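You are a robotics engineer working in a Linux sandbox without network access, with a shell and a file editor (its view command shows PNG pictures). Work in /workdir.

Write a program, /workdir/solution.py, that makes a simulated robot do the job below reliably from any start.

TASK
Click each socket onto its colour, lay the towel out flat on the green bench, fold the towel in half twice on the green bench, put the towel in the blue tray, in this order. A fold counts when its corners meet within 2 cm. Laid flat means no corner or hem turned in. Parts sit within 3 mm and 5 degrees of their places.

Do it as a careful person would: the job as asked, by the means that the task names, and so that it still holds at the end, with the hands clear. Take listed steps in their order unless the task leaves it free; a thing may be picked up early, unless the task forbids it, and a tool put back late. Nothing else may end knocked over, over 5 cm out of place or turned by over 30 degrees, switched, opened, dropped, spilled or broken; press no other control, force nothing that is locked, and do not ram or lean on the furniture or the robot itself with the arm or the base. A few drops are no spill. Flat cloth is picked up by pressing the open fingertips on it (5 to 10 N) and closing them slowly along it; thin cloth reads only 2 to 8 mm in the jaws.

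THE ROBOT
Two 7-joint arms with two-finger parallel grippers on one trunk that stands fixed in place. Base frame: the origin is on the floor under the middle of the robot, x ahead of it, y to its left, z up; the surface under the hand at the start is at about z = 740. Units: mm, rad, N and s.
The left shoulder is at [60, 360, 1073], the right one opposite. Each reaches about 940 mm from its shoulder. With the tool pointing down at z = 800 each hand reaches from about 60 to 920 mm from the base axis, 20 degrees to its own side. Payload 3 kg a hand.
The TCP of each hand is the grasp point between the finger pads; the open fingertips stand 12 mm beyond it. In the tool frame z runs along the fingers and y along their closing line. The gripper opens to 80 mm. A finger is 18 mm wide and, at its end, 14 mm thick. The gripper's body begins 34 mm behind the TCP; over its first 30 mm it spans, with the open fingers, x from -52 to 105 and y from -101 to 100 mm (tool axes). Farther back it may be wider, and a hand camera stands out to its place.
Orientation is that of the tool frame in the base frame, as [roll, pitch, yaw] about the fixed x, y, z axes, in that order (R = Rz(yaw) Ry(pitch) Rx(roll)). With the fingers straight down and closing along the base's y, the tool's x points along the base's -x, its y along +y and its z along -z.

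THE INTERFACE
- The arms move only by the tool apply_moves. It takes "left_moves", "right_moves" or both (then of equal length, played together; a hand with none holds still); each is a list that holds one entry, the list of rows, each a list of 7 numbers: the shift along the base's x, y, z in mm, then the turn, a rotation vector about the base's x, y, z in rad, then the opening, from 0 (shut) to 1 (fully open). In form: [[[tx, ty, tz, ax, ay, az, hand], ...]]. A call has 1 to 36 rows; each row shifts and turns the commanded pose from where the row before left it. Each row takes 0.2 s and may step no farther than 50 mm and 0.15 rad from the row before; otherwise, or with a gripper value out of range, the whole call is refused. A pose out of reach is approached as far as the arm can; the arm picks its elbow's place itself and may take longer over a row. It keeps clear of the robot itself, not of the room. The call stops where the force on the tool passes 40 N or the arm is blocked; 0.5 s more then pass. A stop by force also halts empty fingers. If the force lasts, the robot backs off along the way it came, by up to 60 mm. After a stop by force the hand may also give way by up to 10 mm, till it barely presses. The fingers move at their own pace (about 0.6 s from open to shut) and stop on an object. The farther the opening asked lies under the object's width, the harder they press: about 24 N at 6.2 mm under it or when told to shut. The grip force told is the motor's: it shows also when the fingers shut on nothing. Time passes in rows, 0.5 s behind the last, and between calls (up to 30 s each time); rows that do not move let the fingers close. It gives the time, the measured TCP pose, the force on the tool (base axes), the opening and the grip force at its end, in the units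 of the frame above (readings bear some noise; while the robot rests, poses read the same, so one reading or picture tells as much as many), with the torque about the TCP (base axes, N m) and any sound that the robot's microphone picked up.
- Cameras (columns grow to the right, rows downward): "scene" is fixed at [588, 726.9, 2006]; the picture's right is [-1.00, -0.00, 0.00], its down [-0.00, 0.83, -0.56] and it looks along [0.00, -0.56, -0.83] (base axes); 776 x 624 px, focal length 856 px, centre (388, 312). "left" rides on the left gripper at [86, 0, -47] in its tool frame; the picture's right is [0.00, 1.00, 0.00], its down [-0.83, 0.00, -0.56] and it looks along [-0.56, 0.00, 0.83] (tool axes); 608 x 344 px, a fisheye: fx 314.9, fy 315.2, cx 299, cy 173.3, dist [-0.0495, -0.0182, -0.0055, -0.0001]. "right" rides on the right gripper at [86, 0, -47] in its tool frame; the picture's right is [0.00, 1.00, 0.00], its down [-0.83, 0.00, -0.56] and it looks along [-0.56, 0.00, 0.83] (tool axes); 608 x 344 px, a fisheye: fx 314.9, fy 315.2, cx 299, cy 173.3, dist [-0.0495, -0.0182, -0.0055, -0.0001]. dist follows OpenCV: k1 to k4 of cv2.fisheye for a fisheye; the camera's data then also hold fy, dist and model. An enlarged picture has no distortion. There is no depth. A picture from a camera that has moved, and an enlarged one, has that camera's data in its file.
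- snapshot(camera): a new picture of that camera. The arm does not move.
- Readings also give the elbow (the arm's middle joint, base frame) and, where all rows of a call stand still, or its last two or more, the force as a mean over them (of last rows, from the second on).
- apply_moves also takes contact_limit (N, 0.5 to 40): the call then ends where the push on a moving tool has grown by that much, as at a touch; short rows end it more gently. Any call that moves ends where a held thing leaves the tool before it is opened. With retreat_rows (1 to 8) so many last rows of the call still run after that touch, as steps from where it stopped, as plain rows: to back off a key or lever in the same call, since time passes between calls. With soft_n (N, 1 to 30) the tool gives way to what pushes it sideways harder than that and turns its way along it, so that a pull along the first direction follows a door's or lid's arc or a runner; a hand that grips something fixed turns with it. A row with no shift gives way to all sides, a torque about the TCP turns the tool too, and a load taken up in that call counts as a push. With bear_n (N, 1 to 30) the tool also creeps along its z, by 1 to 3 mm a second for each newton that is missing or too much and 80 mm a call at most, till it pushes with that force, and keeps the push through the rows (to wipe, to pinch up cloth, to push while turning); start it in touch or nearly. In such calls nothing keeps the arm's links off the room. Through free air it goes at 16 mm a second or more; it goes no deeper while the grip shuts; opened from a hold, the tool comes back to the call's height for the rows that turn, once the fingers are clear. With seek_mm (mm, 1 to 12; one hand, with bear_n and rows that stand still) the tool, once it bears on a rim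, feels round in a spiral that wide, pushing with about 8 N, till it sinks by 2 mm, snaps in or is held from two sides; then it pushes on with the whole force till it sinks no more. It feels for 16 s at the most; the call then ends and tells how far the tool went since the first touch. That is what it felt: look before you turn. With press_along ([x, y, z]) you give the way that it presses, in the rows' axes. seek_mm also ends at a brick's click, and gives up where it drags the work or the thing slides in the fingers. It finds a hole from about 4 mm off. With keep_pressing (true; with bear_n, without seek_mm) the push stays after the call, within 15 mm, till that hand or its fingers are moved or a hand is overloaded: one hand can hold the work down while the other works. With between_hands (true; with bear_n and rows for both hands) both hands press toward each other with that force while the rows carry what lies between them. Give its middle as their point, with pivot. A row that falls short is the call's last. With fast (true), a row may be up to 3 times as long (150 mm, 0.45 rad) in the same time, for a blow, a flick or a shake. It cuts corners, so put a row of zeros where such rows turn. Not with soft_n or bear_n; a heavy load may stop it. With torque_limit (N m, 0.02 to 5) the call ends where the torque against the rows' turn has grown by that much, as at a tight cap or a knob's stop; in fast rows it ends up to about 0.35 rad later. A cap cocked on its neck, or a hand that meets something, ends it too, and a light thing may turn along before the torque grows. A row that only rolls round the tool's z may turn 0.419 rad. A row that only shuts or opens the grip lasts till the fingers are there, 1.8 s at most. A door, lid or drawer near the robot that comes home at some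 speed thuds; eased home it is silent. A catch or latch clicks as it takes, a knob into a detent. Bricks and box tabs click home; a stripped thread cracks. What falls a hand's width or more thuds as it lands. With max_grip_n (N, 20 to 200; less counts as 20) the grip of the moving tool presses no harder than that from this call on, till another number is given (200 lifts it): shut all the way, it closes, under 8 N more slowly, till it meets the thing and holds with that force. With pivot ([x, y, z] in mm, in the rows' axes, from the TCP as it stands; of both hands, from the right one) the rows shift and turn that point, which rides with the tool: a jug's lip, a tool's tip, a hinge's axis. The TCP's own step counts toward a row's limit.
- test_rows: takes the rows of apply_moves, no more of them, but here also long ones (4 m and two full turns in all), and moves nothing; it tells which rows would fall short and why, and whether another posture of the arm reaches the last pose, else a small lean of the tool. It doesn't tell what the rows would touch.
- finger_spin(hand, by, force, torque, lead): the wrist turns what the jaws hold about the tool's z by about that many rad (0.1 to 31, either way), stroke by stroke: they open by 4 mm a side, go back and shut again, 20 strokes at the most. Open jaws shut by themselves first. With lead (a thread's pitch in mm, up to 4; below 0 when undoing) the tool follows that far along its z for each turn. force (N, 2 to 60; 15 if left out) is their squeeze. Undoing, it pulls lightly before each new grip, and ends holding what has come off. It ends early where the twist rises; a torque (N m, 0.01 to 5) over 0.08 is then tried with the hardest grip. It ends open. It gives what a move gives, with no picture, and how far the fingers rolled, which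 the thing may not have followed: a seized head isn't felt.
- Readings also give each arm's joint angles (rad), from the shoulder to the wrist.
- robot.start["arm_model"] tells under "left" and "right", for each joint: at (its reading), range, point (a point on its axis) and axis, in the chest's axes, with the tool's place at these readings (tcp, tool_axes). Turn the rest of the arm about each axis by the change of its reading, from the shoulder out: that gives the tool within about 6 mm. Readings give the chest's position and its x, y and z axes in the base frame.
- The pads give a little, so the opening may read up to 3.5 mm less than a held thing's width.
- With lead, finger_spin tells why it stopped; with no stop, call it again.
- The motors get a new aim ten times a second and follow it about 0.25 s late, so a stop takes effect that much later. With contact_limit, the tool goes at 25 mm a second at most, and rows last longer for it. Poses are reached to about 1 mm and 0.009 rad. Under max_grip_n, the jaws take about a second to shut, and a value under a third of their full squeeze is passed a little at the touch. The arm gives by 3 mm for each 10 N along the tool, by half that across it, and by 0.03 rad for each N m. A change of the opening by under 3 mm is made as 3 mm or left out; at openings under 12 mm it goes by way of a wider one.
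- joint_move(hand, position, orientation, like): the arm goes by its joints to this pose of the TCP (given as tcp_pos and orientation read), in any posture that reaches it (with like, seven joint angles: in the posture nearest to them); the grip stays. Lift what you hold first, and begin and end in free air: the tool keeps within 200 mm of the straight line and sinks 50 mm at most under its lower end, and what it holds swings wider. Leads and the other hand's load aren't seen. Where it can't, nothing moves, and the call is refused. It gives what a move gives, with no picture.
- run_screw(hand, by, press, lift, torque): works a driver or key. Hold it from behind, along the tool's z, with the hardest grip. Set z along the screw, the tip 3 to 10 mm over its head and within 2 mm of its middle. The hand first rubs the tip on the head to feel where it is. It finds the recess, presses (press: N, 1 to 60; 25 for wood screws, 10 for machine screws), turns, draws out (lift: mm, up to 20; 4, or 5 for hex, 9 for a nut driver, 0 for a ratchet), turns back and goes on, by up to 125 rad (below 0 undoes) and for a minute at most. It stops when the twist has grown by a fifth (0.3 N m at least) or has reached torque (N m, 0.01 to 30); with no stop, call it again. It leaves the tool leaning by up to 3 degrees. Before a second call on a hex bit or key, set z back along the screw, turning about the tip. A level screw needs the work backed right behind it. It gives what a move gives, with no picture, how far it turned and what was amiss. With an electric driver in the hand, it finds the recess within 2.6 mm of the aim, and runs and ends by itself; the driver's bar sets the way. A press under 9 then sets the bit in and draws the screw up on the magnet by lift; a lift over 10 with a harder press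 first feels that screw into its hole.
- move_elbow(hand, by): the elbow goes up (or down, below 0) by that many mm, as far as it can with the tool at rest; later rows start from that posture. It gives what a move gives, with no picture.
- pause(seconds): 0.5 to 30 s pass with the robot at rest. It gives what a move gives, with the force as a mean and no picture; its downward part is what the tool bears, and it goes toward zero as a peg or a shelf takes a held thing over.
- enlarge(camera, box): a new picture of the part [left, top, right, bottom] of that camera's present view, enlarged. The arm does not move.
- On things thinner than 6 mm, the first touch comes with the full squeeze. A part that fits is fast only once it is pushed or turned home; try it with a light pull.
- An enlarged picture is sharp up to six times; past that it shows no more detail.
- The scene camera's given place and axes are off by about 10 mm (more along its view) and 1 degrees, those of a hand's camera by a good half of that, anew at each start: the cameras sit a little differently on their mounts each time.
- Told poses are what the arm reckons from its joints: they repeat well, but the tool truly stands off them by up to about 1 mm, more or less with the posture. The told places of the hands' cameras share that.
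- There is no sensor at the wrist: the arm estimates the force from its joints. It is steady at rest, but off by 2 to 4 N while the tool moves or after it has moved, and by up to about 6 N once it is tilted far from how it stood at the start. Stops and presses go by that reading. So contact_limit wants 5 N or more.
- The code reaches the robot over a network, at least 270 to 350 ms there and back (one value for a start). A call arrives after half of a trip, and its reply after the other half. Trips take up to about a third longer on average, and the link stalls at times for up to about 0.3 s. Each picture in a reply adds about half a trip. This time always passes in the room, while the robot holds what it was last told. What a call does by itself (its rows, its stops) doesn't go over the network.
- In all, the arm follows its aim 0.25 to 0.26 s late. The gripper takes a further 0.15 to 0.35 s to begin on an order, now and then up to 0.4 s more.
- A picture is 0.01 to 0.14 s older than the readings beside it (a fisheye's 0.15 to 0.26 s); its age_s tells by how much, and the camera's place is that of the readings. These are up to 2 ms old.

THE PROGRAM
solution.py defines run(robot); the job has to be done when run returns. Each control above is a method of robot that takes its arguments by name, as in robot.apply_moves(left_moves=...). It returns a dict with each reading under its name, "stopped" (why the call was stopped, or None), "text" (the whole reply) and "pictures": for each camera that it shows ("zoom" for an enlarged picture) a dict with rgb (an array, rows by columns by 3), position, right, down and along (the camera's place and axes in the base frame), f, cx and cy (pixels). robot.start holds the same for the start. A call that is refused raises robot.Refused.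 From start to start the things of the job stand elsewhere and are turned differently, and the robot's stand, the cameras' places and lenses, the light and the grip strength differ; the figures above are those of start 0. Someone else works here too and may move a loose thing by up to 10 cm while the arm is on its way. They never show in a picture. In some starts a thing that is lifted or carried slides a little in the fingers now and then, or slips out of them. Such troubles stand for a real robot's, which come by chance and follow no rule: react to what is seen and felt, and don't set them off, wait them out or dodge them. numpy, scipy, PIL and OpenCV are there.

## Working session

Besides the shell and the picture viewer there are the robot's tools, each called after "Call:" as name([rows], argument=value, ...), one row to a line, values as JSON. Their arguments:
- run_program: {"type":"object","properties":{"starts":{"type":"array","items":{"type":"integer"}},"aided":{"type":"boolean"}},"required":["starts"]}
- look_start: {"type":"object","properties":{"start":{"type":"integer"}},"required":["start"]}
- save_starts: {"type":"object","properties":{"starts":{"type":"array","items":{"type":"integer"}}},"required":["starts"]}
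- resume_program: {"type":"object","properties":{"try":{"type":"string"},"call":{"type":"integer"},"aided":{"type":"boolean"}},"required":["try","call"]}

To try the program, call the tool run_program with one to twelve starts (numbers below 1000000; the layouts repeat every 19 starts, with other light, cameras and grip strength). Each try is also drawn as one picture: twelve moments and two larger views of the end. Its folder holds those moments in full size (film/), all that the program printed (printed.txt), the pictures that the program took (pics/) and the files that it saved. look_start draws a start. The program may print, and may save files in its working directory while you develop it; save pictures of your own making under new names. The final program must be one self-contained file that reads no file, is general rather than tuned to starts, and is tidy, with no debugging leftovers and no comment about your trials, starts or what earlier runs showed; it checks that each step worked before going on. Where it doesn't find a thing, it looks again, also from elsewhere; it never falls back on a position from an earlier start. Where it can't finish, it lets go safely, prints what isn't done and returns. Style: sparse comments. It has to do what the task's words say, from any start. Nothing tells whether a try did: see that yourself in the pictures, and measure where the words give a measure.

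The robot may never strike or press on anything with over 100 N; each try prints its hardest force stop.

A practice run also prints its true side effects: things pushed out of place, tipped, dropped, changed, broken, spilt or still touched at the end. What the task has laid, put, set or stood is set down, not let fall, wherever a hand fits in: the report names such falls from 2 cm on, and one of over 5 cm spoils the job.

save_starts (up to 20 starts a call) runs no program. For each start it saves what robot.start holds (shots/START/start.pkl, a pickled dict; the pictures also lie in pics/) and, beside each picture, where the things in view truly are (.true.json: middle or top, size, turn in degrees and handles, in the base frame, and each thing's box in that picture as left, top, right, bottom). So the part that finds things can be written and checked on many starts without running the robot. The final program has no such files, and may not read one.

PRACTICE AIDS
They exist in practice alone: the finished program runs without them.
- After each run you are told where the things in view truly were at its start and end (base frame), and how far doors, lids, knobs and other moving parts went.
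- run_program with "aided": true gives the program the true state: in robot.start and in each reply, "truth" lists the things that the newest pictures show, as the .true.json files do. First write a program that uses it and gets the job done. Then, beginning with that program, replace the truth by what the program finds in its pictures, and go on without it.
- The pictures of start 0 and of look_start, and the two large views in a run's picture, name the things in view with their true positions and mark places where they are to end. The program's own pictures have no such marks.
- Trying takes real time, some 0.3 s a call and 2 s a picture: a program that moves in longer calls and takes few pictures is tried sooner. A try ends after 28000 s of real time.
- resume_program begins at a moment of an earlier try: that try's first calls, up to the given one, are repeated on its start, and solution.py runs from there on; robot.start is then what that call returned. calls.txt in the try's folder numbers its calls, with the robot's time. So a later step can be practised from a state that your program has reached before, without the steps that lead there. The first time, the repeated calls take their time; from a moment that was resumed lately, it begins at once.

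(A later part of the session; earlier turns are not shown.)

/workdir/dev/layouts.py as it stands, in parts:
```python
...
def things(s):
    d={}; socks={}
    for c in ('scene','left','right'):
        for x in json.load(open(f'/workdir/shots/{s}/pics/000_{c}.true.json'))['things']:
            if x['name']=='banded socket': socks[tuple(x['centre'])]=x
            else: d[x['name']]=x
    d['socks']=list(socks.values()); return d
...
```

View /workdir/dev/v.png

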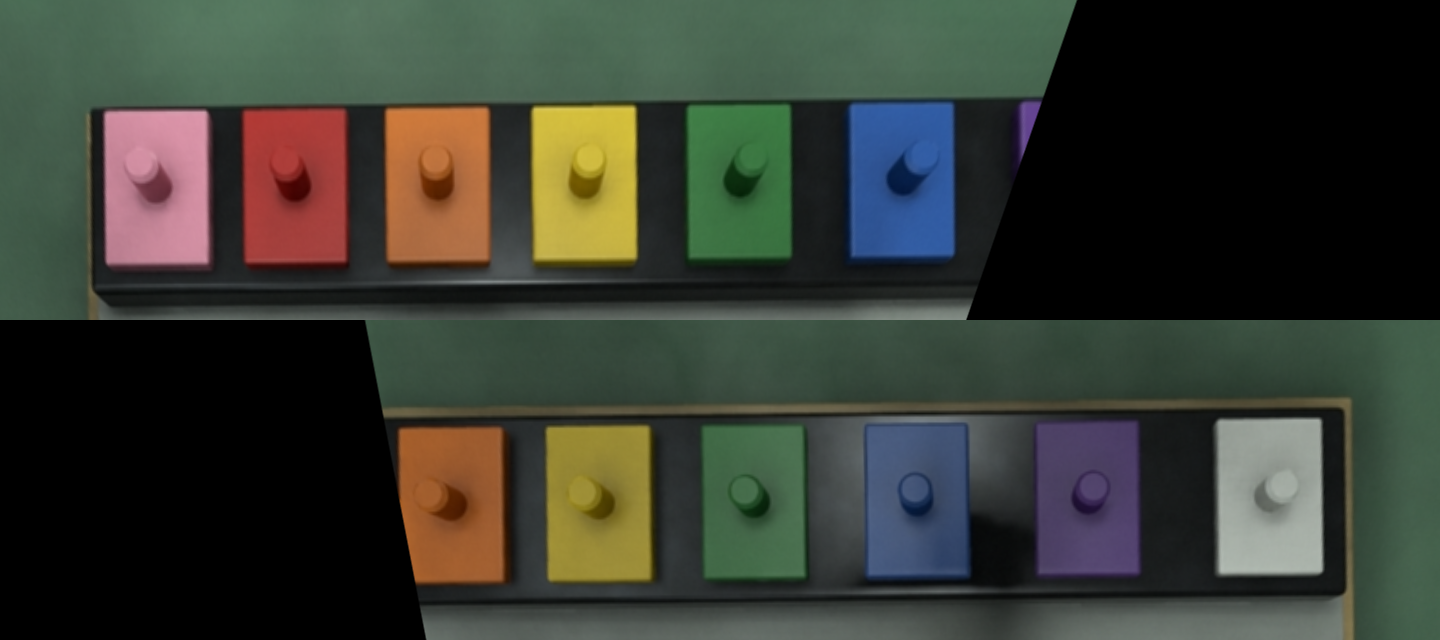

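```bash
cd /workdir; mkdir -p src; cat > src/10_head.py <<'EOF'
"""Clicks the sockets onto their rail, then spreads the towel, folds it twice and lays it in the tray.

Units are mm, rad and N in the robot's base frame.
"""
import cv2
import numpy as np
from scipy.optimize import least_squares
from scipy.spatial.transform import Rotation

HANDS = ("left", "right")
SIDE = {"left": 1, "right": -1}
BENCH = 740.0
UP = np.array([0.0, 0.0, 1.0])
DOWN = np.diag([-1.0, 1.0, -1.0])


class Trouble(Exception):
    """A step did not work out; it may be tried again."""


def rot(vector):
    return Rotation.from_rotvec(vector).as_matrix()


def rotvec(matrix):
    return Rotation.from_matrix(matrix).as_rotvec()


def tool(yaw=0.0, pitch=0.0):
    """Fingers down, turned by yaw; a positive pitch lifts the camera."""
    return rot([0, 0, yaw]) @ rot([0, pitch, 0]) @ DOWN


def norm(v):
    return float(np.linalg.norm(v))


def unit(v):
    v = np.asarray(v, float)
    return v / (np.linalg.norm(v, axis=-1, keepdims=True) + 1e-12)


def at(xy, z):
    return np.array([xy[0], xy[1], z], float)


def heading(v):
    return float(np.arctan2(v[1], v[0]))


def way(angle):
    return np.array([np.cos(angle), np.sin(angle)])


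def across(v):
    return np.array([-v[1], v[0]])


def wrap(angle):
    return (angle + np.pi) % (2 * np.pi) - np.pi


def frame_along(z, x=(1.0, 0.0, 0.0)):
    """A frame with the given z axis whose x axis is as near to x as can be."""
    z = unit(z)
    y = np.cross(z, x)
    if norm(y) < 1e-6:
        y = np.cross(z, [0, 1.0, 0])
    y = unit(y)
    return np.column_stack([np.cross(y, z), y, z])


EOF
cat > src/20_view.py <<'EOF'
# ---------------------------------------------------------------- pictures

class View:
    """A picture without distortion; mount is the camera's error as a shift and a turn in its own axes."""

    def __init__(self, picture, mount):
        self.rgb = picture["rgb"]
        self.img = cv2.GaussianBlur(self.rgb.astype(np.float32), (0, 0), 0.8)
        self.told = (np.array(picture["position"], float),
                     np.column_stack([picture["right"], picture["down"], picture["along"]]))
        self.f = picture["f"]
        self.centre = np.array([picture["cx"], picture["cy"]]) - 0.5
        self.set_mount(mount)

    def set_mount(self, mount):
        p, axes = self.told
        self.p, self.axes = p + axes @ mount[:3], axes @ rot(mount[3:])

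    def project(self, points):
        q = (np.asarray(points, float) - self.p) @ self.axes
        return self.centre + self.f * q[..., :2] / np.maximum(q[..., 2:], 1e-3)

    def on_plane(self, uv, z):
        uv = np.asarray(uv, float)
        ray = np.concatenate([(uv - self.centre) / self.f, np.ones(uv.shape[:-1] + (1,))], -1) @ self.axes.T
        return self.p + ray * (z - self.p[2]) / np.minimum(ray[..., 2:], -1e-3)

    def inside(self, uv, margin=2):
        h, w = self.rgb.shape[:2]
        return (uv[..., 0] > margin) & (uv[..., 0] < w - 1 - margin) & (uv[..., 1] > margin) & (uv[..., 1] < h - 1 - margin)

    def scale(self, point):
        """Pixels per mm at a point."""
        return self.f / max((point - self.p) @ self.axes[:, 2], 1.0)

    def sample(self, uv, img=None):
        img = self.img if img is None else img
        flat = np.clip(uv.reshape(-1, 2), -9, 9999).astype(np.float32)
        grid = np.resize(flat, (-(-len(flat) // 1024), 1024, 2))
        out = cv2.remap(img, grid, None, cv2.INTER_LINEAR)
        return out.reshape((-1,) + img.shape[2:])[:len(flat)].reshape(uv.shape[:-1] + img.shape[2:])


def hue_sat_val(rgb):
    hsv = cv2.cvtColor(np.asarray(rgb, np.float32).reshape(-1, 1, 3) / 255, cv2.COLOR_RGB2HSV)
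    return np.moveaxis(hsv.reshape(np.shape(rgb)), -1, 0)


def ramp(x, low, high):
    return np.clip((x - low) / (high - low), 0, 1)


def find_edges(view, points, tangents, reach, falling=None):
    """The edge next to each model point: its pixel, its normal and its strength.

    With falling (a one-channel image) only edges count at which that image gets darker outward.
    """
    uv = view.project(points)
    along = unit(view.project(points + 0.1 * tangents) - uv)
    normal = np.stack([-along[:, 1], along[:, 0]], 1)
    steps = np.arange(-reach - 2, reach + 3.0)
    grid = (uv[:, None, None] + steps[:, None, None] * normal[:, None, None]
            + np.array([-2.0, 0, 2])[:, None] * along[:, None, None])
    profile = view.sample(grid, falling).mean(2)
    change = profile[:, :-2] - profile[:, 2:]
    strength = np.linalg.norm(change, axis=2) if falling is None else np.maximum(change, 0)
    steps = steps[1:-1]
    mid = strength[:, 1:-1]
    peaks = (mid >= strength[:, :-2]) & (mid >= strength[:, 2:])
    k = 1 + np.argmax(peaks * np.sqrt(mid) * np.exp(-0.5 * (steps[1:-1] / reach) ** 2), 1)
    i = np.arange(len(uv))
    a, b, c = strength[i, k - 1], strength[i, k], strength[i, k + 1]
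    offset = steps[k] + np.clip(0.5 * (a - c) / np.minimum(a - 2 * b + c, -1e-6), -1, 1)
    return uv + offset[:, None] * normal, normal, b * view.inside(uv, reach + 3) * peaks[i, k - 1]


EOF
cat > dev/ld.py <<'EOF'
import pickle,glob,os,sys,time
for f in sorted(glob.glob('/workdir/src/*.py')): exec(compile(open(f).read(),f,'exec'))
np.set_printoptions(precision=2,suppress=True,linewidth=170)
def load(pat,mount=np.zeros(6)):
    out=[]
    for f in sorted(glob.glob('/workdir/runs/'+pat+'.pkl')):
        pic,tr=pickle.load(open(f,'rb'))[:2]; v=View(pic,mount); v.truth=tr; v.name=f; out.append(v)
    return out
def montage(ims,cols,size,out='/workdir/dev/v.png'):
    ims=[cv2.resize(np.uint8(i),None,fx=size/max(i.shape[:2]),fy=size/max(i.shape[:2]),interpolation=cv2.INTER_AREA) for i in ims]
    H=max(i.shape[0] for i in ims); W=max(i.shape[1] for i in ims)
    M=np.zeros((-(-len(ims)//cols)*H,cols*W,3),np.uint8)
    for k,im in enumerate(ims): M[k//cols*H:k//cols*H+im.shape[0],k%cols*W:k%cols*W+im.shape[1]]=im if im.ndim==3 else im[...,None]
    cv2.imwrite(out,M[:,:,::-1])
def dots(im,uv,col=(0,255,255),r=1):
    for p in uv.reshape(-1,2): cv2.circle(im,(int(p[0]*16),int(p[1]*16)),int(r*16),col,-1,cv2.LINE_AA,4)
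    return im
EOF
cat > dev/t.py <<'EOF'
exec(open('/workdir/dev/ld.py').read())
from layouts import things
S0=np.cumsum([-141,35,35.5,36.5,38.5,41,43,46])
def model(m,cam,kind):
    a,b,t,hs,rs=m[:5]; S=S0+m[5:13]; P=[];T=[]
    for s in S:
        for n,h,w in (((1,0),a,b),((-1,0),a,b),((0,1),b,a),((0,-1),b,a)):
            n=np.array([*n,0.]); tt=np.cross(UP,n); c=np.array([s,0,0])+n*h
            z=-t if (cam-c)@n>0 else 0
            for u in np.linspace(-.75,.75,6): P.append(c+tt*u*w+UP*z); T.append(tt)
    n1=len(P)
    for s in S:
        d=unit((cam-[s,0,0])*[1,1,0]); e=np.cross(UP,d)
        for an in np.linspace(2.0,4.28,7):
            n=d*np.cos(an)+e*np.sin(an); P.append(np.array([s,0,hs])+n*rs); T.append(np.cross(UP,n))
        for an in np.linspace(-1.2,1.2,7):
            n=d*np.cos(an)+e*np.sin(an); P.append(np.array([s,0,0])+n*m[13]); T.append(np.cross(UP,n))
    return np.array(P),np.array(T),n1
for st in (0,9,13,1,2,10):
    tr=things(st)['socket rail']; V=load(f'007_start{st}/p*rail*'); hand=[int('railR' in v.name) for v in V]
    # colour order: pink end at -x of model
    best=None
    for flip in (0,np.pi):
        R=rot([0,0,np.radians(tr['yaw'])+np.pi/2+flip]); p=np.array(tr['centre'],float)+[0,0,3]
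        c=V[0].sample(V[0].project(p+R@[S0[2],12,0]))+V[1].sample(V[1].project(p+R@[S0[2],12,0])); sc=c[0]-c[2]
        if best is None or sc>best[0]: best=(sc,R,p)
    _,R0,p0=best
    m0=np.r_[13,19,2,10,4,np.zeros(8),4.]
    x=np.zeros(6+12+14)
    for it,reach in enumerate((20,16,12,8,5,3,3,3)):
        R=rot(x[3:6])@R0; p=p0+x[:3]; meas=[]
        for v,h in zip(V,hand):
            v.set_mount(x[6+6*h:12+6*h]); cam=(v.p-p)@R
            P,T,n1=model(m0+x[18:],cam,0); P=p+P@R.T; T=T@R.T
            f=2*v.img.max(2)-v.img.min(2)
            e=find_edges(v,P[:n1],-T[:n1]*-1,reach,f); e2=find_edges(v,P[n1:],T[n1:],reach if it<6 else 3)
            uv,n,s=[np.concatenate(q) for q in zip(e,e2)]
            s[n1:]*=it>3
            meas.append((cam,uv,n,s>10))
        def res(x):
            R=rot(x[3:6])@R0; p=p0+x[:3]; r=[]
            for v,h,(cam,uv,n,ok) in zip(V,hand,meas):
                v.set_mount(x[6+6*h:12+6*h]); P=model(m0+x[18:],cam,0)[0] if it>2 else cache.setdefault(id(v),model(m0,cam,0)[0])
                r.append(((v.project(p+P@R.T)-uv)*n).sum(1)[ok])
            return np.concatenate(r+[x[6:18]*np.tile([.1,.1,.1,50,50,50],2),x[18:]*(0.1 if it>2 else 100),[x[23:31].sum()*10]])
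        cache={}
        o=least_squares(res,x,loss='cauchy',f_scale=reach/4,max_nfev=6,x_scale='jac'); x=o.x
    print(st,'rms',np.median(np.abs(o.fun)),len(o.fun),'p',p0+x[:3],tr['centre'],'up',(rot(x[3:6])@R0)[:,2]*57.3,'\n  L',x[6:9],x[9:12]*57.3,'R',x[12:15],x[15:18]*57.3,'\n  m',m0+x[18:],flush=True)
EOF
PYTHONPATH=dev python3 dev/t.py
```

```text
Traceback (most recent call last):
  File "/workdir/dev/t.py", line 1, in <module>
    exec(open('/workdir/dev/ld.py').read())
    ~~~~^^^^^^^^^^^^^^^^^^^^^^^^^^^^^^^^^^^
  File "<string>", line 2, in <module>
  File "/workdir/src/10_head.py", line 5, in <module>
    import cv2
ModuleNotFoundError: No module named 'cv2'
```

```bash
cd /workdir && ls -la . src dev runs && cat src/10_head.py src/20_view.py dev/ld.py
```

```text
.:
total 40
drwxr-xr-x  8 agent agent 4096 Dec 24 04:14 .
drwxr-xr-x 22 root  root  4096 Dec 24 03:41 ..
drwxr-xr-x  2 agent agent 4096 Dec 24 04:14 dev
drwxr-xr-x  2 agent agent 4096 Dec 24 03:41 pics
drwxr-xr-x 20 agent agent 4096 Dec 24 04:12 runs
drwxr-xr-x 21 agent agent 4096 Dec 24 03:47 shots
-rw-r--r--  1 agent agent 6266 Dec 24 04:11 solution.py
drwxr-xr-x  2 agent agent 4096 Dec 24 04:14 src
drwxr-xr-x  3 agent agent 4096 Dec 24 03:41 start0

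dev:
total 12780
drwxr-xr-x 2 agent agent    4096 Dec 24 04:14 .
drwxr-xr-x 8 agent agent    4096 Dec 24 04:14 ..
-rw-r--r-- 1 agent agent    3678 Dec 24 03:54 base.py
-rw-r--r-- 1 agent agent    1463 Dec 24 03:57 layouts.py
-rw-r--r-- 1 agent agent    1030 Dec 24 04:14 ld.py
-rw-r--r-- 1 agent agent 2690288 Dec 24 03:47 m0.png
-rw-r--r-- 1 agent agent 2607334 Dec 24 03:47 m1.png
-rw-r--r-- 1 agent agent 2510092 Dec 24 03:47 m2.png
-rw-r--r-- 1 agent agent 2696759 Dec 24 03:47 m3.png
-rw-r--r-- 1 agent agent 1980922 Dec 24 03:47 m4.png
-rw-r--r-- 1 agent agent     624 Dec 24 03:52 mont.py
-rw-r--r-- 1 agent agent    2728 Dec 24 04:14 t.py
-rw-r--r-- 1 agent agent  549235 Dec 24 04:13 v.png
-rw-r--r-- 1 agent agent    4712 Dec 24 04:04 x_core.py

runs:
total 80
drwxr-xr-x 20 agent agent 4096 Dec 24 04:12 .
drwxr-xr-x  8 agent agent 4096 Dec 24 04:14 ..
drwxr-xr-x  4 agent agent 4096 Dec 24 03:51 002_start0
drwxr-xr-x  4 agent agent 4096 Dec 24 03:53 003_start7
drwxr-xr-x  4 agent agent 4096 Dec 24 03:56 004_start12
drwxr-xr-x  4 agent agent 4096 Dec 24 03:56 004_start4
drwxr-xr-x  4 agent agent 4096 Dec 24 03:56 004_start7
drwxr-xr-x  4 agent agent 4096 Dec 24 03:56 004_start8
drwxr-xr-x  4 agent agent 4096 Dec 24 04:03 005_start15
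drwxr-xr-x  4 agent agent 4096 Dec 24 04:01 005_start8
drwxr-xr-x  4 agent agent 4096 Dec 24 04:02 005_start9
drwxr-xr-x  4 agent agent 4096 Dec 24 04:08 006_start15
drwxr-xr-x  4 agent agent 4096 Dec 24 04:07 006_start8
drwxr-xr-x  4 agent agent 4096 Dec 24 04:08 006_start9
drwxr-xr-x  4 agent agent 4096 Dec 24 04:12 007_start0
drwxr-xr-x  4 agent agent 4096 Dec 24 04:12 007_start1
drwxr-xr-x  4 agent agent 4096 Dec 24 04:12 007_start10
drwxr-xr-x  4 agent agent 4096 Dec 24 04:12 007_start13
drwxr-xr-x  4 agent agent 4096 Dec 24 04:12 007_start2
drwxr-xr-x  4 agent agent 4096 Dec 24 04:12 007_start9

src:
total 16
drwxr-xr-x 2 agent agent 4096 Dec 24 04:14 .
drwxr-xr-x 8 agent agent 4096 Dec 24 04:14 ..
-rw-r--r-- 1 agent agent 1569 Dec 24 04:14 10_head.py
-rw-r--r-- 1 agent agent 3431 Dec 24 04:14 20_view.py
"""Clicks the sockets onto their rail, then spreads the towel, folds it twice and lays it in the tray.

Units are mm, rad and N in the robot's base frame.
"""
import cv2
import numpy as np
from scipy.optimize import least_squares
from scipy.spatial.transform import Rotation

HANDS = ("left", "right")
SIDE = {"left": 1, "right": -1}
BENCH = 740.0
UP = np.array([0.0, 0.0, 1.0])
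DOWN = np.diag([-1.0, 1.0, -1.0])


class Trouble(Exception):
    """A step did not work out; it may be tried again."""


def rot(vector):
    return Rotation.from_rotvec(vector).as_matrix()


def rotvec(matrix):
    return Rotation.from_matrix(matrix).as_rotvec()


def tool(yaw=0.0, pitch=0.0):
    """Fingers down, turned by yaw; a positive pitch lifts the camera."""
    return rot([0, 0, yaw]) @ rot([0, pitch, 0]) @ DOWN


def norm(v):
    return float(np.linalg.norm(v))


def unit(v):
    v = np.asarray(v, float)
    return v / (np.linalg.norm(v, axis=-1, keepdims=True) + 1e-12)


def at(xy, z):
    return np.array([xy[0], xy[1], z], float)


def heading(v):
    return float(np.arctan2(v[1], v[0]))


def way(angle):
    return np.array([np.cos(angle), np.sin(angle)])


def across(v):
    return np.array([-v[1], v[0]])


def wrap(angle):
    return (angle + np.pi) % (2 * np.pi) - np.pi


def frame_along(z, x=(1.0, 0.0, 0.0)):
    """A frame with the given z axis whose x axis is as near to x as can be."""
    z = unit(z)
    y = np.cross(z, x)
    if norm(y) < 1e-6:
        y = np.cross(z, [0, 1.0, 0])
    y = unit(y)
    return np.column_stack([np.cross(y, z), y, z])


# ---------------------------------------------------------------- pictures

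class View:
    """A picture without distortion; mount is the camera's error as a shift and a turn in its own axes."""

    def __init__(self, picture, mount):
        self.rgb = picture["rgb"]
        self.img = cv2.GaussianBlur(self.rgb.astype(np.float32), (0, 0), 0.8)
        self.told = (np.array(picture["position"], float),
                     np.column_stack([picture["right"], picture["down"], picture["along"]]))
        self.f = picture["f"]
        self.centre = np.array([picture["cx"], picture["cy"]]) - 0.5
        self.set_mount(mount)

    def set_mount(self, mount):
        p, axes = self.told
        self.p, self.axes = p + axes @ mount[:3], axes @ rot(mount[3:])

    def project(self, points):
        q = (np.asarray(points, float) - self.p) @ self.axes
        return self.centre + self.f * q[..., :2] / np.maximum(q[..., 2:], 1e-3)

    def on_plane(self, uv, z):
        uv = np.asarray(uv, float)
        ray = np.concatenate([(uv - self.centre) / self.f, np.ones(uv.shape[:-1] + (1,))], -1) @ self.axes.T
        return self.p + ray * (z - self.p[2]) / np.minimum(ray[..., 2:], -1e-3)

    def inside(self, uv, margin=2):
        h, w = self.rgb.shape[:2]
        return (uv[..., 0] > margin) & (uv[..., 0] < w - 1 - margin) & (uv[..., 1] > margin) & (uv[..., 1] < h - 1 - margin)

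    def scale(self, point):
        """Pixels per mm at a point."""
        return self.f / max((point - self.p) @ self.axes[:, 2], 1.0)

    def sample(self, uv, img=None):
        img = self.img if img is None else img
        flat = np.clip(uv.reshape(-1, 2), -9, 9999).astype(np.float32)
        grid = np.resize(flat, (-(-len(flat) // 1024), 1024, 2))
        out = cv2.remap(img, grid, None, cv2.INTER_LINEAR)
        return out.reshape((-1,) + img.shape[2:])[:len(flat)].reshape(uv.shape[:-1] + img.shape[2:])


def hue_sat_val(rgb):
    hsv = cv2.cvtColor(np.asarray(rgb, np.float32).reshape(-1, 1, 3) / 255, cv2.COLOR_RGB2HSV)
    return np.moveaxis(hsv.reshape(np.shape(rgb)), -1, 0)


def ramp(x, low, high):
    return np.clip((x - low) / (high - low), 0, 1)


def find_edges(view, points, tangents, reach, falling=None):
    """The edge next to each model point: its pixel, its normal and its strength.

    With falling (a one-channel image) only edges count at which that image gets darker outward.
    """
    uv = view.project(points)
    along = unit(view.project(points + 0.1 * tangents) - uv)
    normal = np.stack([-along[:, 1], along[:, 0]], 1)
    steps = np.arange(-reach - 2, reach + 3.0)
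    grid = (uv[:, None, None] + steps[:, None, None] * normal[:, None, None]
            + np.array([-2.0, 0, 2])[:, None] * along[:, None, None])
    profile = view.sample(grid, falling).mean(2)
    change = profile[:, :-2] - profile[:, 2:]
    strength = np.linalg.norm(change, axis=2) if falling is None else np.maximum(change, 0)
    steps = steps[1:-1]
    mid = strength[:, 1:-1]
    peaks = (mid >= strength[:, :-2]) & (mid >= strength[:, 2:])
    k = 1 + np.argmax(peaks * np.sqrt(mid) * np.exp(-0.5 * (steps[1:-1] / reach) ** 2), 1)
    i = np.arange(len(uv))
    a, b, c = strength[i, k - 1], strength[i, k], strength[i, k + 1]
    offset = steps[k] + np.clip(0.5 * (a - c) / np.minimum(a - 2 * b + c, -1e-6), -1, 1)
    return uv + offset[:, None] * normal, normal, b * view.inside(uv, reach + 3) * peaks[i, k - 1]


import pickle,glob,os,sys,time
for f in sorted(glob.glob('/workdir/src/*.py')): exec(compile(open(f).read(),f,'exec'))
np.set_printoptions(precision=2,suppress=True,linewidth=170)
def load(pat,mount=np.zeros(6)):
    out=[]
    for f in sorted(glob.glob('/workdir/runs/'+pat+'.pkl')):
        pic,tr=pickle.load(open(f,'rb'))[:2]; v=View(pic,mount); v.truth=tr; v.name=f; out.append(v)
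    return out
def montage(ims,cols,size,out='/workdir/dev/v.png'):
    ims=[cv2.resize(np.uint8(i),None,fx=size/max(i.shape[:2]),fy=size/max(i.shape[:2]),interpolation=cv2.INTER_AREA) for i in ims]
    H=max(i.shape[0] for i in ims); W=max(i.shape[1] for i in ims)
    M=np.zeros((-(-len(ims)//cols)*H,cols*W,3),np.uint8)
    for k,im in enumerate(ims): M[k//cols*H:k//cols*H+im.shape[0],k%cols*W:k%cols*W+im.shape[1]]=im if im.ndim==3 else im[...,None]
    cv2.imwrite(out,M[:,:,::-1])
def dots(im,uv,col=(0,255,255),r=1):
    for p in uv.reshape(-1,2): cv2.circle(im,(int(p[0]*16),int(p[1]*16)),int(r*16),col,-1,cv2.LINE_AA,4)
    return im
```

```bash
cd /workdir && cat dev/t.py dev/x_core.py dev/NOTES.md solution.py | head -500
```

```text
exec(open('/workdir/dev/ld.py').read())
from layouts import things
S0=np.cumsum([-141,35,35.5,36.5,38.5,41,43,46])
def model(m,cam,kind):
    a,b,t,hs,rs=m[:5]; S=S0+m[5:13]; P=[];T=[]
    for s in S:
        for n,h,w in (((1,0),a,b),((-1,0),a,b),((0,1),b,a),((0,-1),b,a)):
            n=np.array([*n,0.]); tt=np.cross(UP,n); c=np.array([s,0,0])+n*h
            z=-t if (cam-c)@n>0 else 0
            for u in np.linspace(-.75,.75,6): P.append(c+tt*u*w+UP*z); T.append(tt)
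    n1=len(P)
    for s in S:
        d=unit((cam-[s,0,0])*[1,1,0]); e=np.cross(UP,d)
        for an in np.linspace(2.0,4.28,7):
            n=d*np.cos(an)+e*np.sin(an); P.append(np.array([s,0,hs])+n*rs); T.append(np.cross(UP,n))
        for an in np.linspace(-1.2,1.2,7):
            n=d*np.cos(an)+e*np.sin(an); P.append(np.array([s,0,0])+n*m[13]); T.append(np.cross(UP,n))
    return np.array(P),np.array(T),n1
for st in (0,9,13,1,2,10):
    tr=things(st)['socket rail']; V=load(f'007_start{st}/p*rail*'); hand=[int('railR' in v.name) for v in V]
    # colour order: pink end at -x of model
    best=None
    for flip in (0,np.pi):
        R=rot([0,0,np.radians(tr['yaw'])+np.pi/2+flip]); p=np.array(tr['centre'],float)+[0,0,3]
        c=V[0].sample(V[0].project(p+R@[S0[2],12,0]))+V[1].sample(V[1].project(p+R@[S0[2],12,0])); sc=c[0]-c[2]
        if best is None or sc>best[0]: best=(sc,R,p)
    _,R0,p0=best
    m0=np.r_[13,19,2,10,4,np.zeros(8),4.]
    x=np.zeros(6+12+14)
    for it,reach in enumerate((20,16,12,8,5,3,3,3)):
        R=rot(x[3:6])@R0; p=p0+x[:3]; meas=[]
        for v,h in zip(V,hand):
            v.set_mount(x[6+6*h:12+6*h]); cam=(v.p-p)@R
            P,T,n1=model(m0+x[18:],cam,0); P=p+P@R.T; T=T@R.T
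            f=2*v.img.max(2)-v.img.min(2)
            e=find_edges(v,P[:n1],-T[:n1]*-1,reach,f); e2=find_edges(v,P[n1:],T[n1:],reach if it<6 else 3)
            uv,n,s=[np.concatenate(q) for q in zip(e,e2)]
            s[n1:]*=it>3
            meas.append((cam,uv,n,s>10))
        def res(x):
            R=rot(x[3:6])@R0; p=p0+x[:3]; r=[]
            for v,h,(cam,uv,n,ok) in zip(V,hand,meas):
                v.set_mount(x[6+6*h:12+6*h]); P=model(m0+x[18:],cam,0)[0] if it>2 else cache.setdefault(id(v),model(m0,cam,0)[0])
                r.append(((v.project(p+P@R.T)-uv)*n).sum(1)[ok])
            return np.concatenate(r+[x[6:18]*np.tile([.1,.1,.1,50,50,50],2),x[18:]*(0.1 if it>2 else 100),[x[23:31].sum()*10]])
        cache={}
        o=least_squares(res,x,loss='cauchy',f_scale=reach/4,max_nfev=6,x_scale='jac'); x=o.x
    print(st,'rms',np.median(np.abs(o.fun)),len(o.fun),'p',p0+x[:3],tr['centre'],'up',(rot(x[3:6])@R0)[:,2]*57.3,'\n  L',x[6:9],x[9:12]*57.3,'R',x[12:15],x[15:18]*57.3,'\n  m',m0+x[18:],flush=True)
import time, pickle
import numpy as np, cv2
from scipy.spatial.transform import Rotation as Rot
DOWN = np.diag([-1., 1., -1.])
HANDS=('left','right')
def rot(v): return Rot.from_rotvec(v).as_matrix()
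def rz(a): return rot([0,0,a])
def tool(yaw=0., pitch=0.):
    return rz(yaw)@rot([0,pitch,0])@DOWN
LOG=open('log.txt','w')
def log(*a):
    print(*[np.round(x,1).tolist() if isinstance(x,np.ndarray) else x for x in a],file=LOG,flush=True)
class B:
    def __init__(s, robot):
        s.r = robot; s.last = robot.start; s.open = {h: min(1,robot.start[h+'_gripper_width']/80) for h in HANDS}; s.n=0; s.calls=0
        s.truth=robot.start.get('truth')
    def pose(s, h):
        return np.array(s.last[h+'_tcp_pos'], float), Rot.from_euler('xyz', s.last[h+'_orientation']).as_matrix()
    def send(s, rows, **kw):
        n=len(next(iter(rows.values())))
        for i in range(0,n,36):
            s.last = l = s.r.apply_moves(**{h+'_moves':[[[float(x) for x in r] for r in v[i:i+36]]] for h,v in rows.items()}, **kw); s.calls+=1
            log('  #%d t=%.1f n=%d'%(s.calls,l['clock'],n), kw or '', *[(h[0],l[h+'_tcp_pos'],l[h+'_wrist_force'],l[h+'_gripper_width'],l[h+'_grip_force']) for h in rows], (l['stopped'] or '')[:90], l.get('sound',''))
            if l['stopped']: break
        for h in rows: s.open[h]=rows[h][-1][6]
        return l
    def go(s, step=40, **kw):
        t = {h: kw.pop(h) for h in HANDS if h in kw}
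        t = {h: (v if isinstance(v,list) else [v]) for h,v in t.items()}
        cur={h:s.pose(h) for h in t}; rows={h:[] for h in t}; g=dict(s.open)
        for i in range(len(next(iter(t.values())))):
            d={}
            for h in t:
                w=t[h][i]; p=cur[h][0] if w[0] is None else np.array(w[0],float); R=cur[h][1] if len(w)<2 or w[1] is None else w[1]
                if len(w)>2: g[h]=w[2]
                d[h]=(p-cur[h][0], Rot.from_matrix(R@cur[h][1].T).as_rotvec()); cur[h]=(p,R)
            n=int(max(1,*[np.ceil(max(np.linalg.norm(a)/step,np.linalg.norm(b)/0.14)) for a,b in d.values()]))
            for h in t: rows[h]+=[[*d[h][0]/n,*d[h][1]/n,g[h]]]*n
        return s.send(rows,**kw)
    def grip(s, hs, seq, **kw):
        return s.send({h:[[0]*6+[x] for x in seq] for h in hs}, **kw)
    def wait(s,t):
        s.last=s.r.pause(seconds=t); s.calls+=1
    def towel(s):
        t=[t for t in s.truth if t['name']=='towel']
        return t[0] if t else None
    def save(s, pic, name):
        s.n+=1; name='p%02d_%s'%(s.n,name)
        cv2.imwrite(name+'.png', pic['rgb'][:,:,::-1]); pickle.dump((pic,s.truth), open(name+'.pkl','wb'))
        t=s.towel() if s.truth else None
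        log(name, t and (t['own_corners'],t['lies_open'],t['top_z']))
    def zoom(s, cam, box, name):
        W,H=(776,624) if cam=='scene' else (608,344)
        r = s.r.enlarge(camera=cam, box=[int(b) for b in np.clip(box,0,[W,H,W,H])]); s.calls+=1; s.truth=r.get('truth'); s.save(r['pictures']['zoom'], name)
        return r['pictures']['zoom']
    def cam(s,h):
        if h=='scene': return s.r.start['pictures']['scene']
        p0=s.r.start['pictures'][h]; st=s.r.start
        R0=Rot.from_euler('xyz', st[h+'_orientation']).as_matrix(); t0=np.array(st[h+'_tcp_pos'])
        p,R=s.pose(h); c=dict(p0); M=R@R0.T
        c['position']=p+M@(p0['position']-t0)
        for k in ('right','down','along'): c[k]=M@p0[k]
        return c
    def look(s,h,P,r,name):
        c=s.cam(h); u,v=project(c,P)[0]; w=r*c['f']/np.linalg.norm(np.array(P)-c['position'])
        return s.zoom(h,[u-w,v-w,u+w,v+w],name)
def project(pic, P):
    P = np.atleast_2d(P) - pic['position']
    x, y, z = P@pic['right'], P@pic['down'], P@pic['along']
    if pic.get('model') == 'fisheye':
        r = np.hypot(x, y)+1e-9; th = np.arctan2(r, z); k = pic['dist']
        d = th*(1+k[0]*th**2+k[1]*th**4+k[2]*th**6+k[3]*th**8)
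        return np.c_[pic['cx']+pic['f']*d*x/r, pic['cy']+pic['fy']*d*y/r]
    return np.c_[pic['cx']+pic['f']*x/z, pic['cy']+pic['f']*y/z]
def ortho(pic,c,r,z=741,res=1.):
    a=np.arange(-r,r,res); X,Y=np.meshgrid(c[0]+a,c[1]+a,indexing='ij')
    uv=project(pic,np.c_[X.ravel(),Y.ravel(),np.full(X.size,z)]).astype(np.float32).reshape(*X.shape,2)
    return cv2.remap(pic['rgb'],uv[...,0],uv[...,1],cv2.INTER_LINEAR)
def unit(v): v=np.array(v,float); return v/np.linalg.norm(v)
def P3(xy,z): return np.array([xy[0],xy[1],z],float)
def pinch(b, t, w=0.6, force=6):
    b.go(**{h:[(P3(p,810),tool(y),w),(P3(p,766),)] for h,(p,y) in t.items()})
    for h,(p,y) in t.items(): b.go(**{h:(P3(p,748),)},step=5,contact_limit=5)
    b.grip(list(t),list(np.arange(w,0,-0.1))+[0,0,0], bear_n=force)
    if min(b.last[h+'_grip_force'] for h in t)<12: b.grip(list(t),[0]*4)
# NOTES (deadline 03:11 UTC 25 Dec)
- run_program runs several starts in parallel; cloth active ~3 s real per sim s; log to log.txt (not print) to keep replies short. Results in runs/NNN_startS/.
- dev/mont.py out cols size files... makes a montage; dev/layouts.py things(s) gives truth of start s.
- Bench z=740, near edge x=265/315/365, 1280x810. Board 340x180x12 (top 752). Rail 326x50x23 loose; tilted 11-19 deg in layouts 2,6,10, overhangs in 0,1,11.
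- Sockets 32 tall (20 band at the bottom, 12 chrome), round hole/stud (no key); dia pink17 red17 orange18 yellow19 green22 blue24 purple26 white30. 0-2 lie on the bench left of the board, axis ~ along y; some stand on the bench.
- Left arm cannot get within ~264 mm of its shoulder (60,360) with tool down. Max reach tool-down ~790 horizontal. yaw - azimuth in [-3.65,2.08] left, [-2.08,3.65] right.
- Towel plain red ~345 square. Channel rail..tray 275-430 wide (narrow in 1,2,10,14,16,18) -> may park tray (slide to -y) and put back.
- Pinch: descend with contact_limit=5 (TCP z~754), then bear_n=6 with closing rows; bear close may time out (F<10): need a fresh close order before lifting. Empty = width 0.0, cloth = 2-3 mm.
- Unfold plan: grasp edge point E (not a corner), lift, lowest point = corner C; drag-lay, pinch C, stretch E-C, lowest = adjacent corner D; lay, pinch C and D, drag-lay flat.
import time, pickle
import numpy as np, cv2
from scipy.spatial.transform import Rotation as Rot
DOWN = np.diag([-1., 1., -1.])
HANDS=('left','right')
def rot(v): return Rot.from_rotvec(v).as_matrix()
def rz(a): return rot([0,0,a])
def tool(yaw=0., pitch=0.):
    return rz(yaw)@rot([0,pitch,0])@DOWN
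LOG=open('log.txt','w')
def log(*a):
    print(*[np.round(x,1).tolist() if isinstance(x,np.ndarray) else x for x in a],file=LOG,flush=True)
class B:
    def __init__(s, robot):
        s.r = robot; s.last = robot.start; s.open = {h: min(1,robot.start[h+'_gripper_width']/80) for h in HANDS}; s.n=0; s.calls=0
        s.truth=robot.start.get('truth')
    def pose(s, h):
        return np.array(s.last[h+'_tcp_pos'], float), Rot.from_euler('xyz', s.last[h+'_orientation']).as_matrix()
    def send(s, rows, **kw):
        n=len(next(iter(rows.values())))
        for i in range(0,n,36):
            s.last = l = s.r.apply_moves(**{h+'_moves':[[[float(x) for x in r] for r in v[i:i+36]]] for h,v in rows.items()}, **kw); s.calls+=1
            log('  #%d t=%.1f n=%d'%(s.calls,l['clock'],n), kw or '', *[(h[0],l[h+'_tcp_pos'],l[h+'_wrist_force'],l[h+'_gripper_width'],l[h+'_grip_force']) for h in rows], (l['stopped'] or '')[:90], l.get('sound',''))
            if l['stopped']: break
        for h in rows: s.open[h]=rows[h][-1][6]
        return l
    def go(s, step=40, **kw):
        t = {h: kw.pop(h) for h in HANDS if h in kw}
        t = {h: (v if isinstance(v,list) else [v]) for h,v in t.items()}
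        cur={h:s.pose(h) for h in t}; rows={h:[] for h in t}; g=dict(s.open)
        for i in range(len(next(iter(t.values())))):
            d={}
            for h in t:
                w=t[h][i]; p=cur[h][0] if w[0] is None else np.array(w[0],float); R=cur[h][1] if len(w)<2 or w[1] is None else w[1]
                if len(w)>2: g[h]=w[2]
                d[h]=(p-cur[h][0], Rot.from_matrix(R@cur[h][1].T).as_rotvec()); cur[h]=(p,R)
            n=int(max(1,*[np.ceil(max(np.linalg.norm(a)/step,np.linalg.norm(b)/0.14)) for a,b in d.values()]))
            for h in t: rows[h]+=[[*d[h][0]/n,*d[h][1]/n,g[h]]]*n
        return s.send(rows,**kw)
    def grip(s, hs, seq, **kw):
        return s.send({h:[[0]*6+[x] for x in seq] for h in hs}, **kw)
    def wait(s,t):
        s.last=s.r.pause(seconds=t); s.calls+=1
    def towel(s):
        t=[t for t in s.truth if t['name']=='towel']
        return t[0] if t else None
    def save(s, pic, name):
        s.n+=1; name='p%02d_%s'%(s.n,name)
        cv2.imwrite(name+'.png', pic['rgb'][:,:,::-1]); pickle.dump((pic,s.truth), open(name+'.pkl','wb'))
        t=s.towel() if s.truth else None
        log(name, t and (t['own_corners'],t['lies_open'],t['top_z']))
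    def zoom(s, cam, box, name):
        W,H=(776,624) if cam=='scene' else (608,344)
        r = s.r.enlarge(camera=cam, box=[int(b) for b in np.clip(box,0,[W,H,W,H])]); s.calls+=1; s.truth=r.get('truth'); s.save(r['pictures']['zoom'], name)
        return r['pictures']['zoom']
    def cam(s,h):
        if h=='scene': return s.r.start['pictures']['scene']
        p0=s.r.start['pictures'][h]; st=s.r.start
        R0=Rot.from_euler('xyz', st[h+'_orientation']).as_matrix(); t0=np.array(st[h+'_tcp_pos'])
        p,R=s.pose(h); c=dict(p0); M=R@R0.T
        c['position']=p+M@(p0['position']-t0)
        for k in ('right','down','along'): c[k]=M@p0[k]
        return c
    def look(s,h,P,r,name):
        c=s.cam(h); u,v=project(c,P)[0]; w=r*c['f']/np.linalg.norm(np.array(P)-c['position'])
        return s.zoom(h,[u-w,v-w,u+w,v+w],name)
def project(pic, P):
    P = np.atleast_2d(P) - pic['position']
    x, y, z = P@pic['right'], P@pic['down'], P@pic['along']
    if pic.get('model') == 'fisheye':
        r = np.hypot(x, y)+1e-9; th = np.arctan2(r, z); k = pic['dist']
        d = th*(1+k[0]*th**2+k[1]*th**4+k[2]*th**6+k[3]*th**8)
        return np.c_[pic['cx']+pic['f']*d*x/r, pic['cy']+pic['fy']*d*y/r]
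    return np.c_[pic['cx']+pic['f']*x/z, pic['cy']+pic['f']*y/z]
def ortho(pic,c,r,z=741,res=1.):
    a=np.arange(-r,r,res); X,Y=np.meshgrid(c[0]+a,c[1]+a,indexing='ij')
    uv=project(pic,np.c_[X.ravel(),Y.ravel(),np.full(X.size,z)]).astype(np.float32).reshape(*X.shape,2)
    return cv2.remap(pic['rgb'],uv[...,0],uv[...,1],cv2.INTER_LINEAR)
def unit(v): v=np.array(v,float); return v/np.linalg.norm(v)
def P3(xy,z): return np.array([xy[0],xy[1],z],float)
def pinch(b, t, w=0.6, force=6):
    b.go(**{h:[(P3(p,810),tool(y),w),(P3(p,766),)] for h,(p,y) in t.items()})
    for h,(p,y) in t.items(): b.go(**{h:(P3(p,748),)},step=5,contact_limit=5)
    b.grip(list(t),list(np.arange(w,0,-0.1))+[0,0,0], bear_n=force)
    if min(b.last[h+'_grip_force'] for h in t)<12: b.grip(list(t),[0]*4)
def aim(P,yaw,pitch,dist):
    R=tool(yaw,pitch); along=R@np.array([-0.5622,0,0.827])
    return (np.array(P)-along*dist-R@np.array([85,0,-47]), R)
def run(robot):
    b = B(robot)
    T={t['name']:t for t in b.truth}
    c=np.array(T['socket rail']['centre']); bc=np.array(T['socket board']['centre'])
    b.go(left=([430,250,1100],tool(0,0.35)),right=([430,-250,1100],tool(0,0.35)))
    b.zoom('left',[120,0,480,344],'overL'); b.zoom('right',[120,0,480,344],'overR')
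    for k,(yaw,pitch) in enumerate([(0,0.2),(-1.57,0.2),(-0.8,0.0)]):
        b.go(left=aim(bc+[0,20,0],yaw,pitch,330))
        for dx in (-95,95): b.look('left',bc+[dx,20,0],150,'board%d'%k)
    for k,(dx,yaw,pitch) in enumerate([(-60,-1.57,0),(60,-1.57,0.3),(0,-0.7,0),(0,0,0.),(0,0.7,0.2)]):
        b.go(left=aim(c+[dx,0,0],yaw,pitch,220))
        b.look('left',c+[dx,0,0],110,'railL%d'%k)
        if k==0: b.look('left',c+[dx,0,0],35,'stud')
    b.go(left=([480,330,1000],tool(0,0)))
    for k,(dx,yaw,pitch) in enumerate([(-60,1.57,0),(60,1.57,0.3),(0,0,0.),(0,-0.7,0.2)]):
        b.go(right=aim(c+[dx,0,0],yaw,pitch,220))
        b.look('right',c+[dx,0,0],110,'railR%d'%k)
    if abs(c[0]-511)<1:
        b.go(left=([500,200,950],tool(0,0)),right=aim([500,200,1000],1.57,-0.9,400))
        b.look('right',[490,200,1020],130,'grip')
        b.go(left=([500,200,950],tool(-1.57,0)))
        b.look('right',[490,200,1020],130,'grip')
        b.go(left=([500,200,950],tool(-0.6,0)))
        b.look('right',[500,200,950],45,'grip')
        b.zoom('left',[400,240,500,340],'finger')
```

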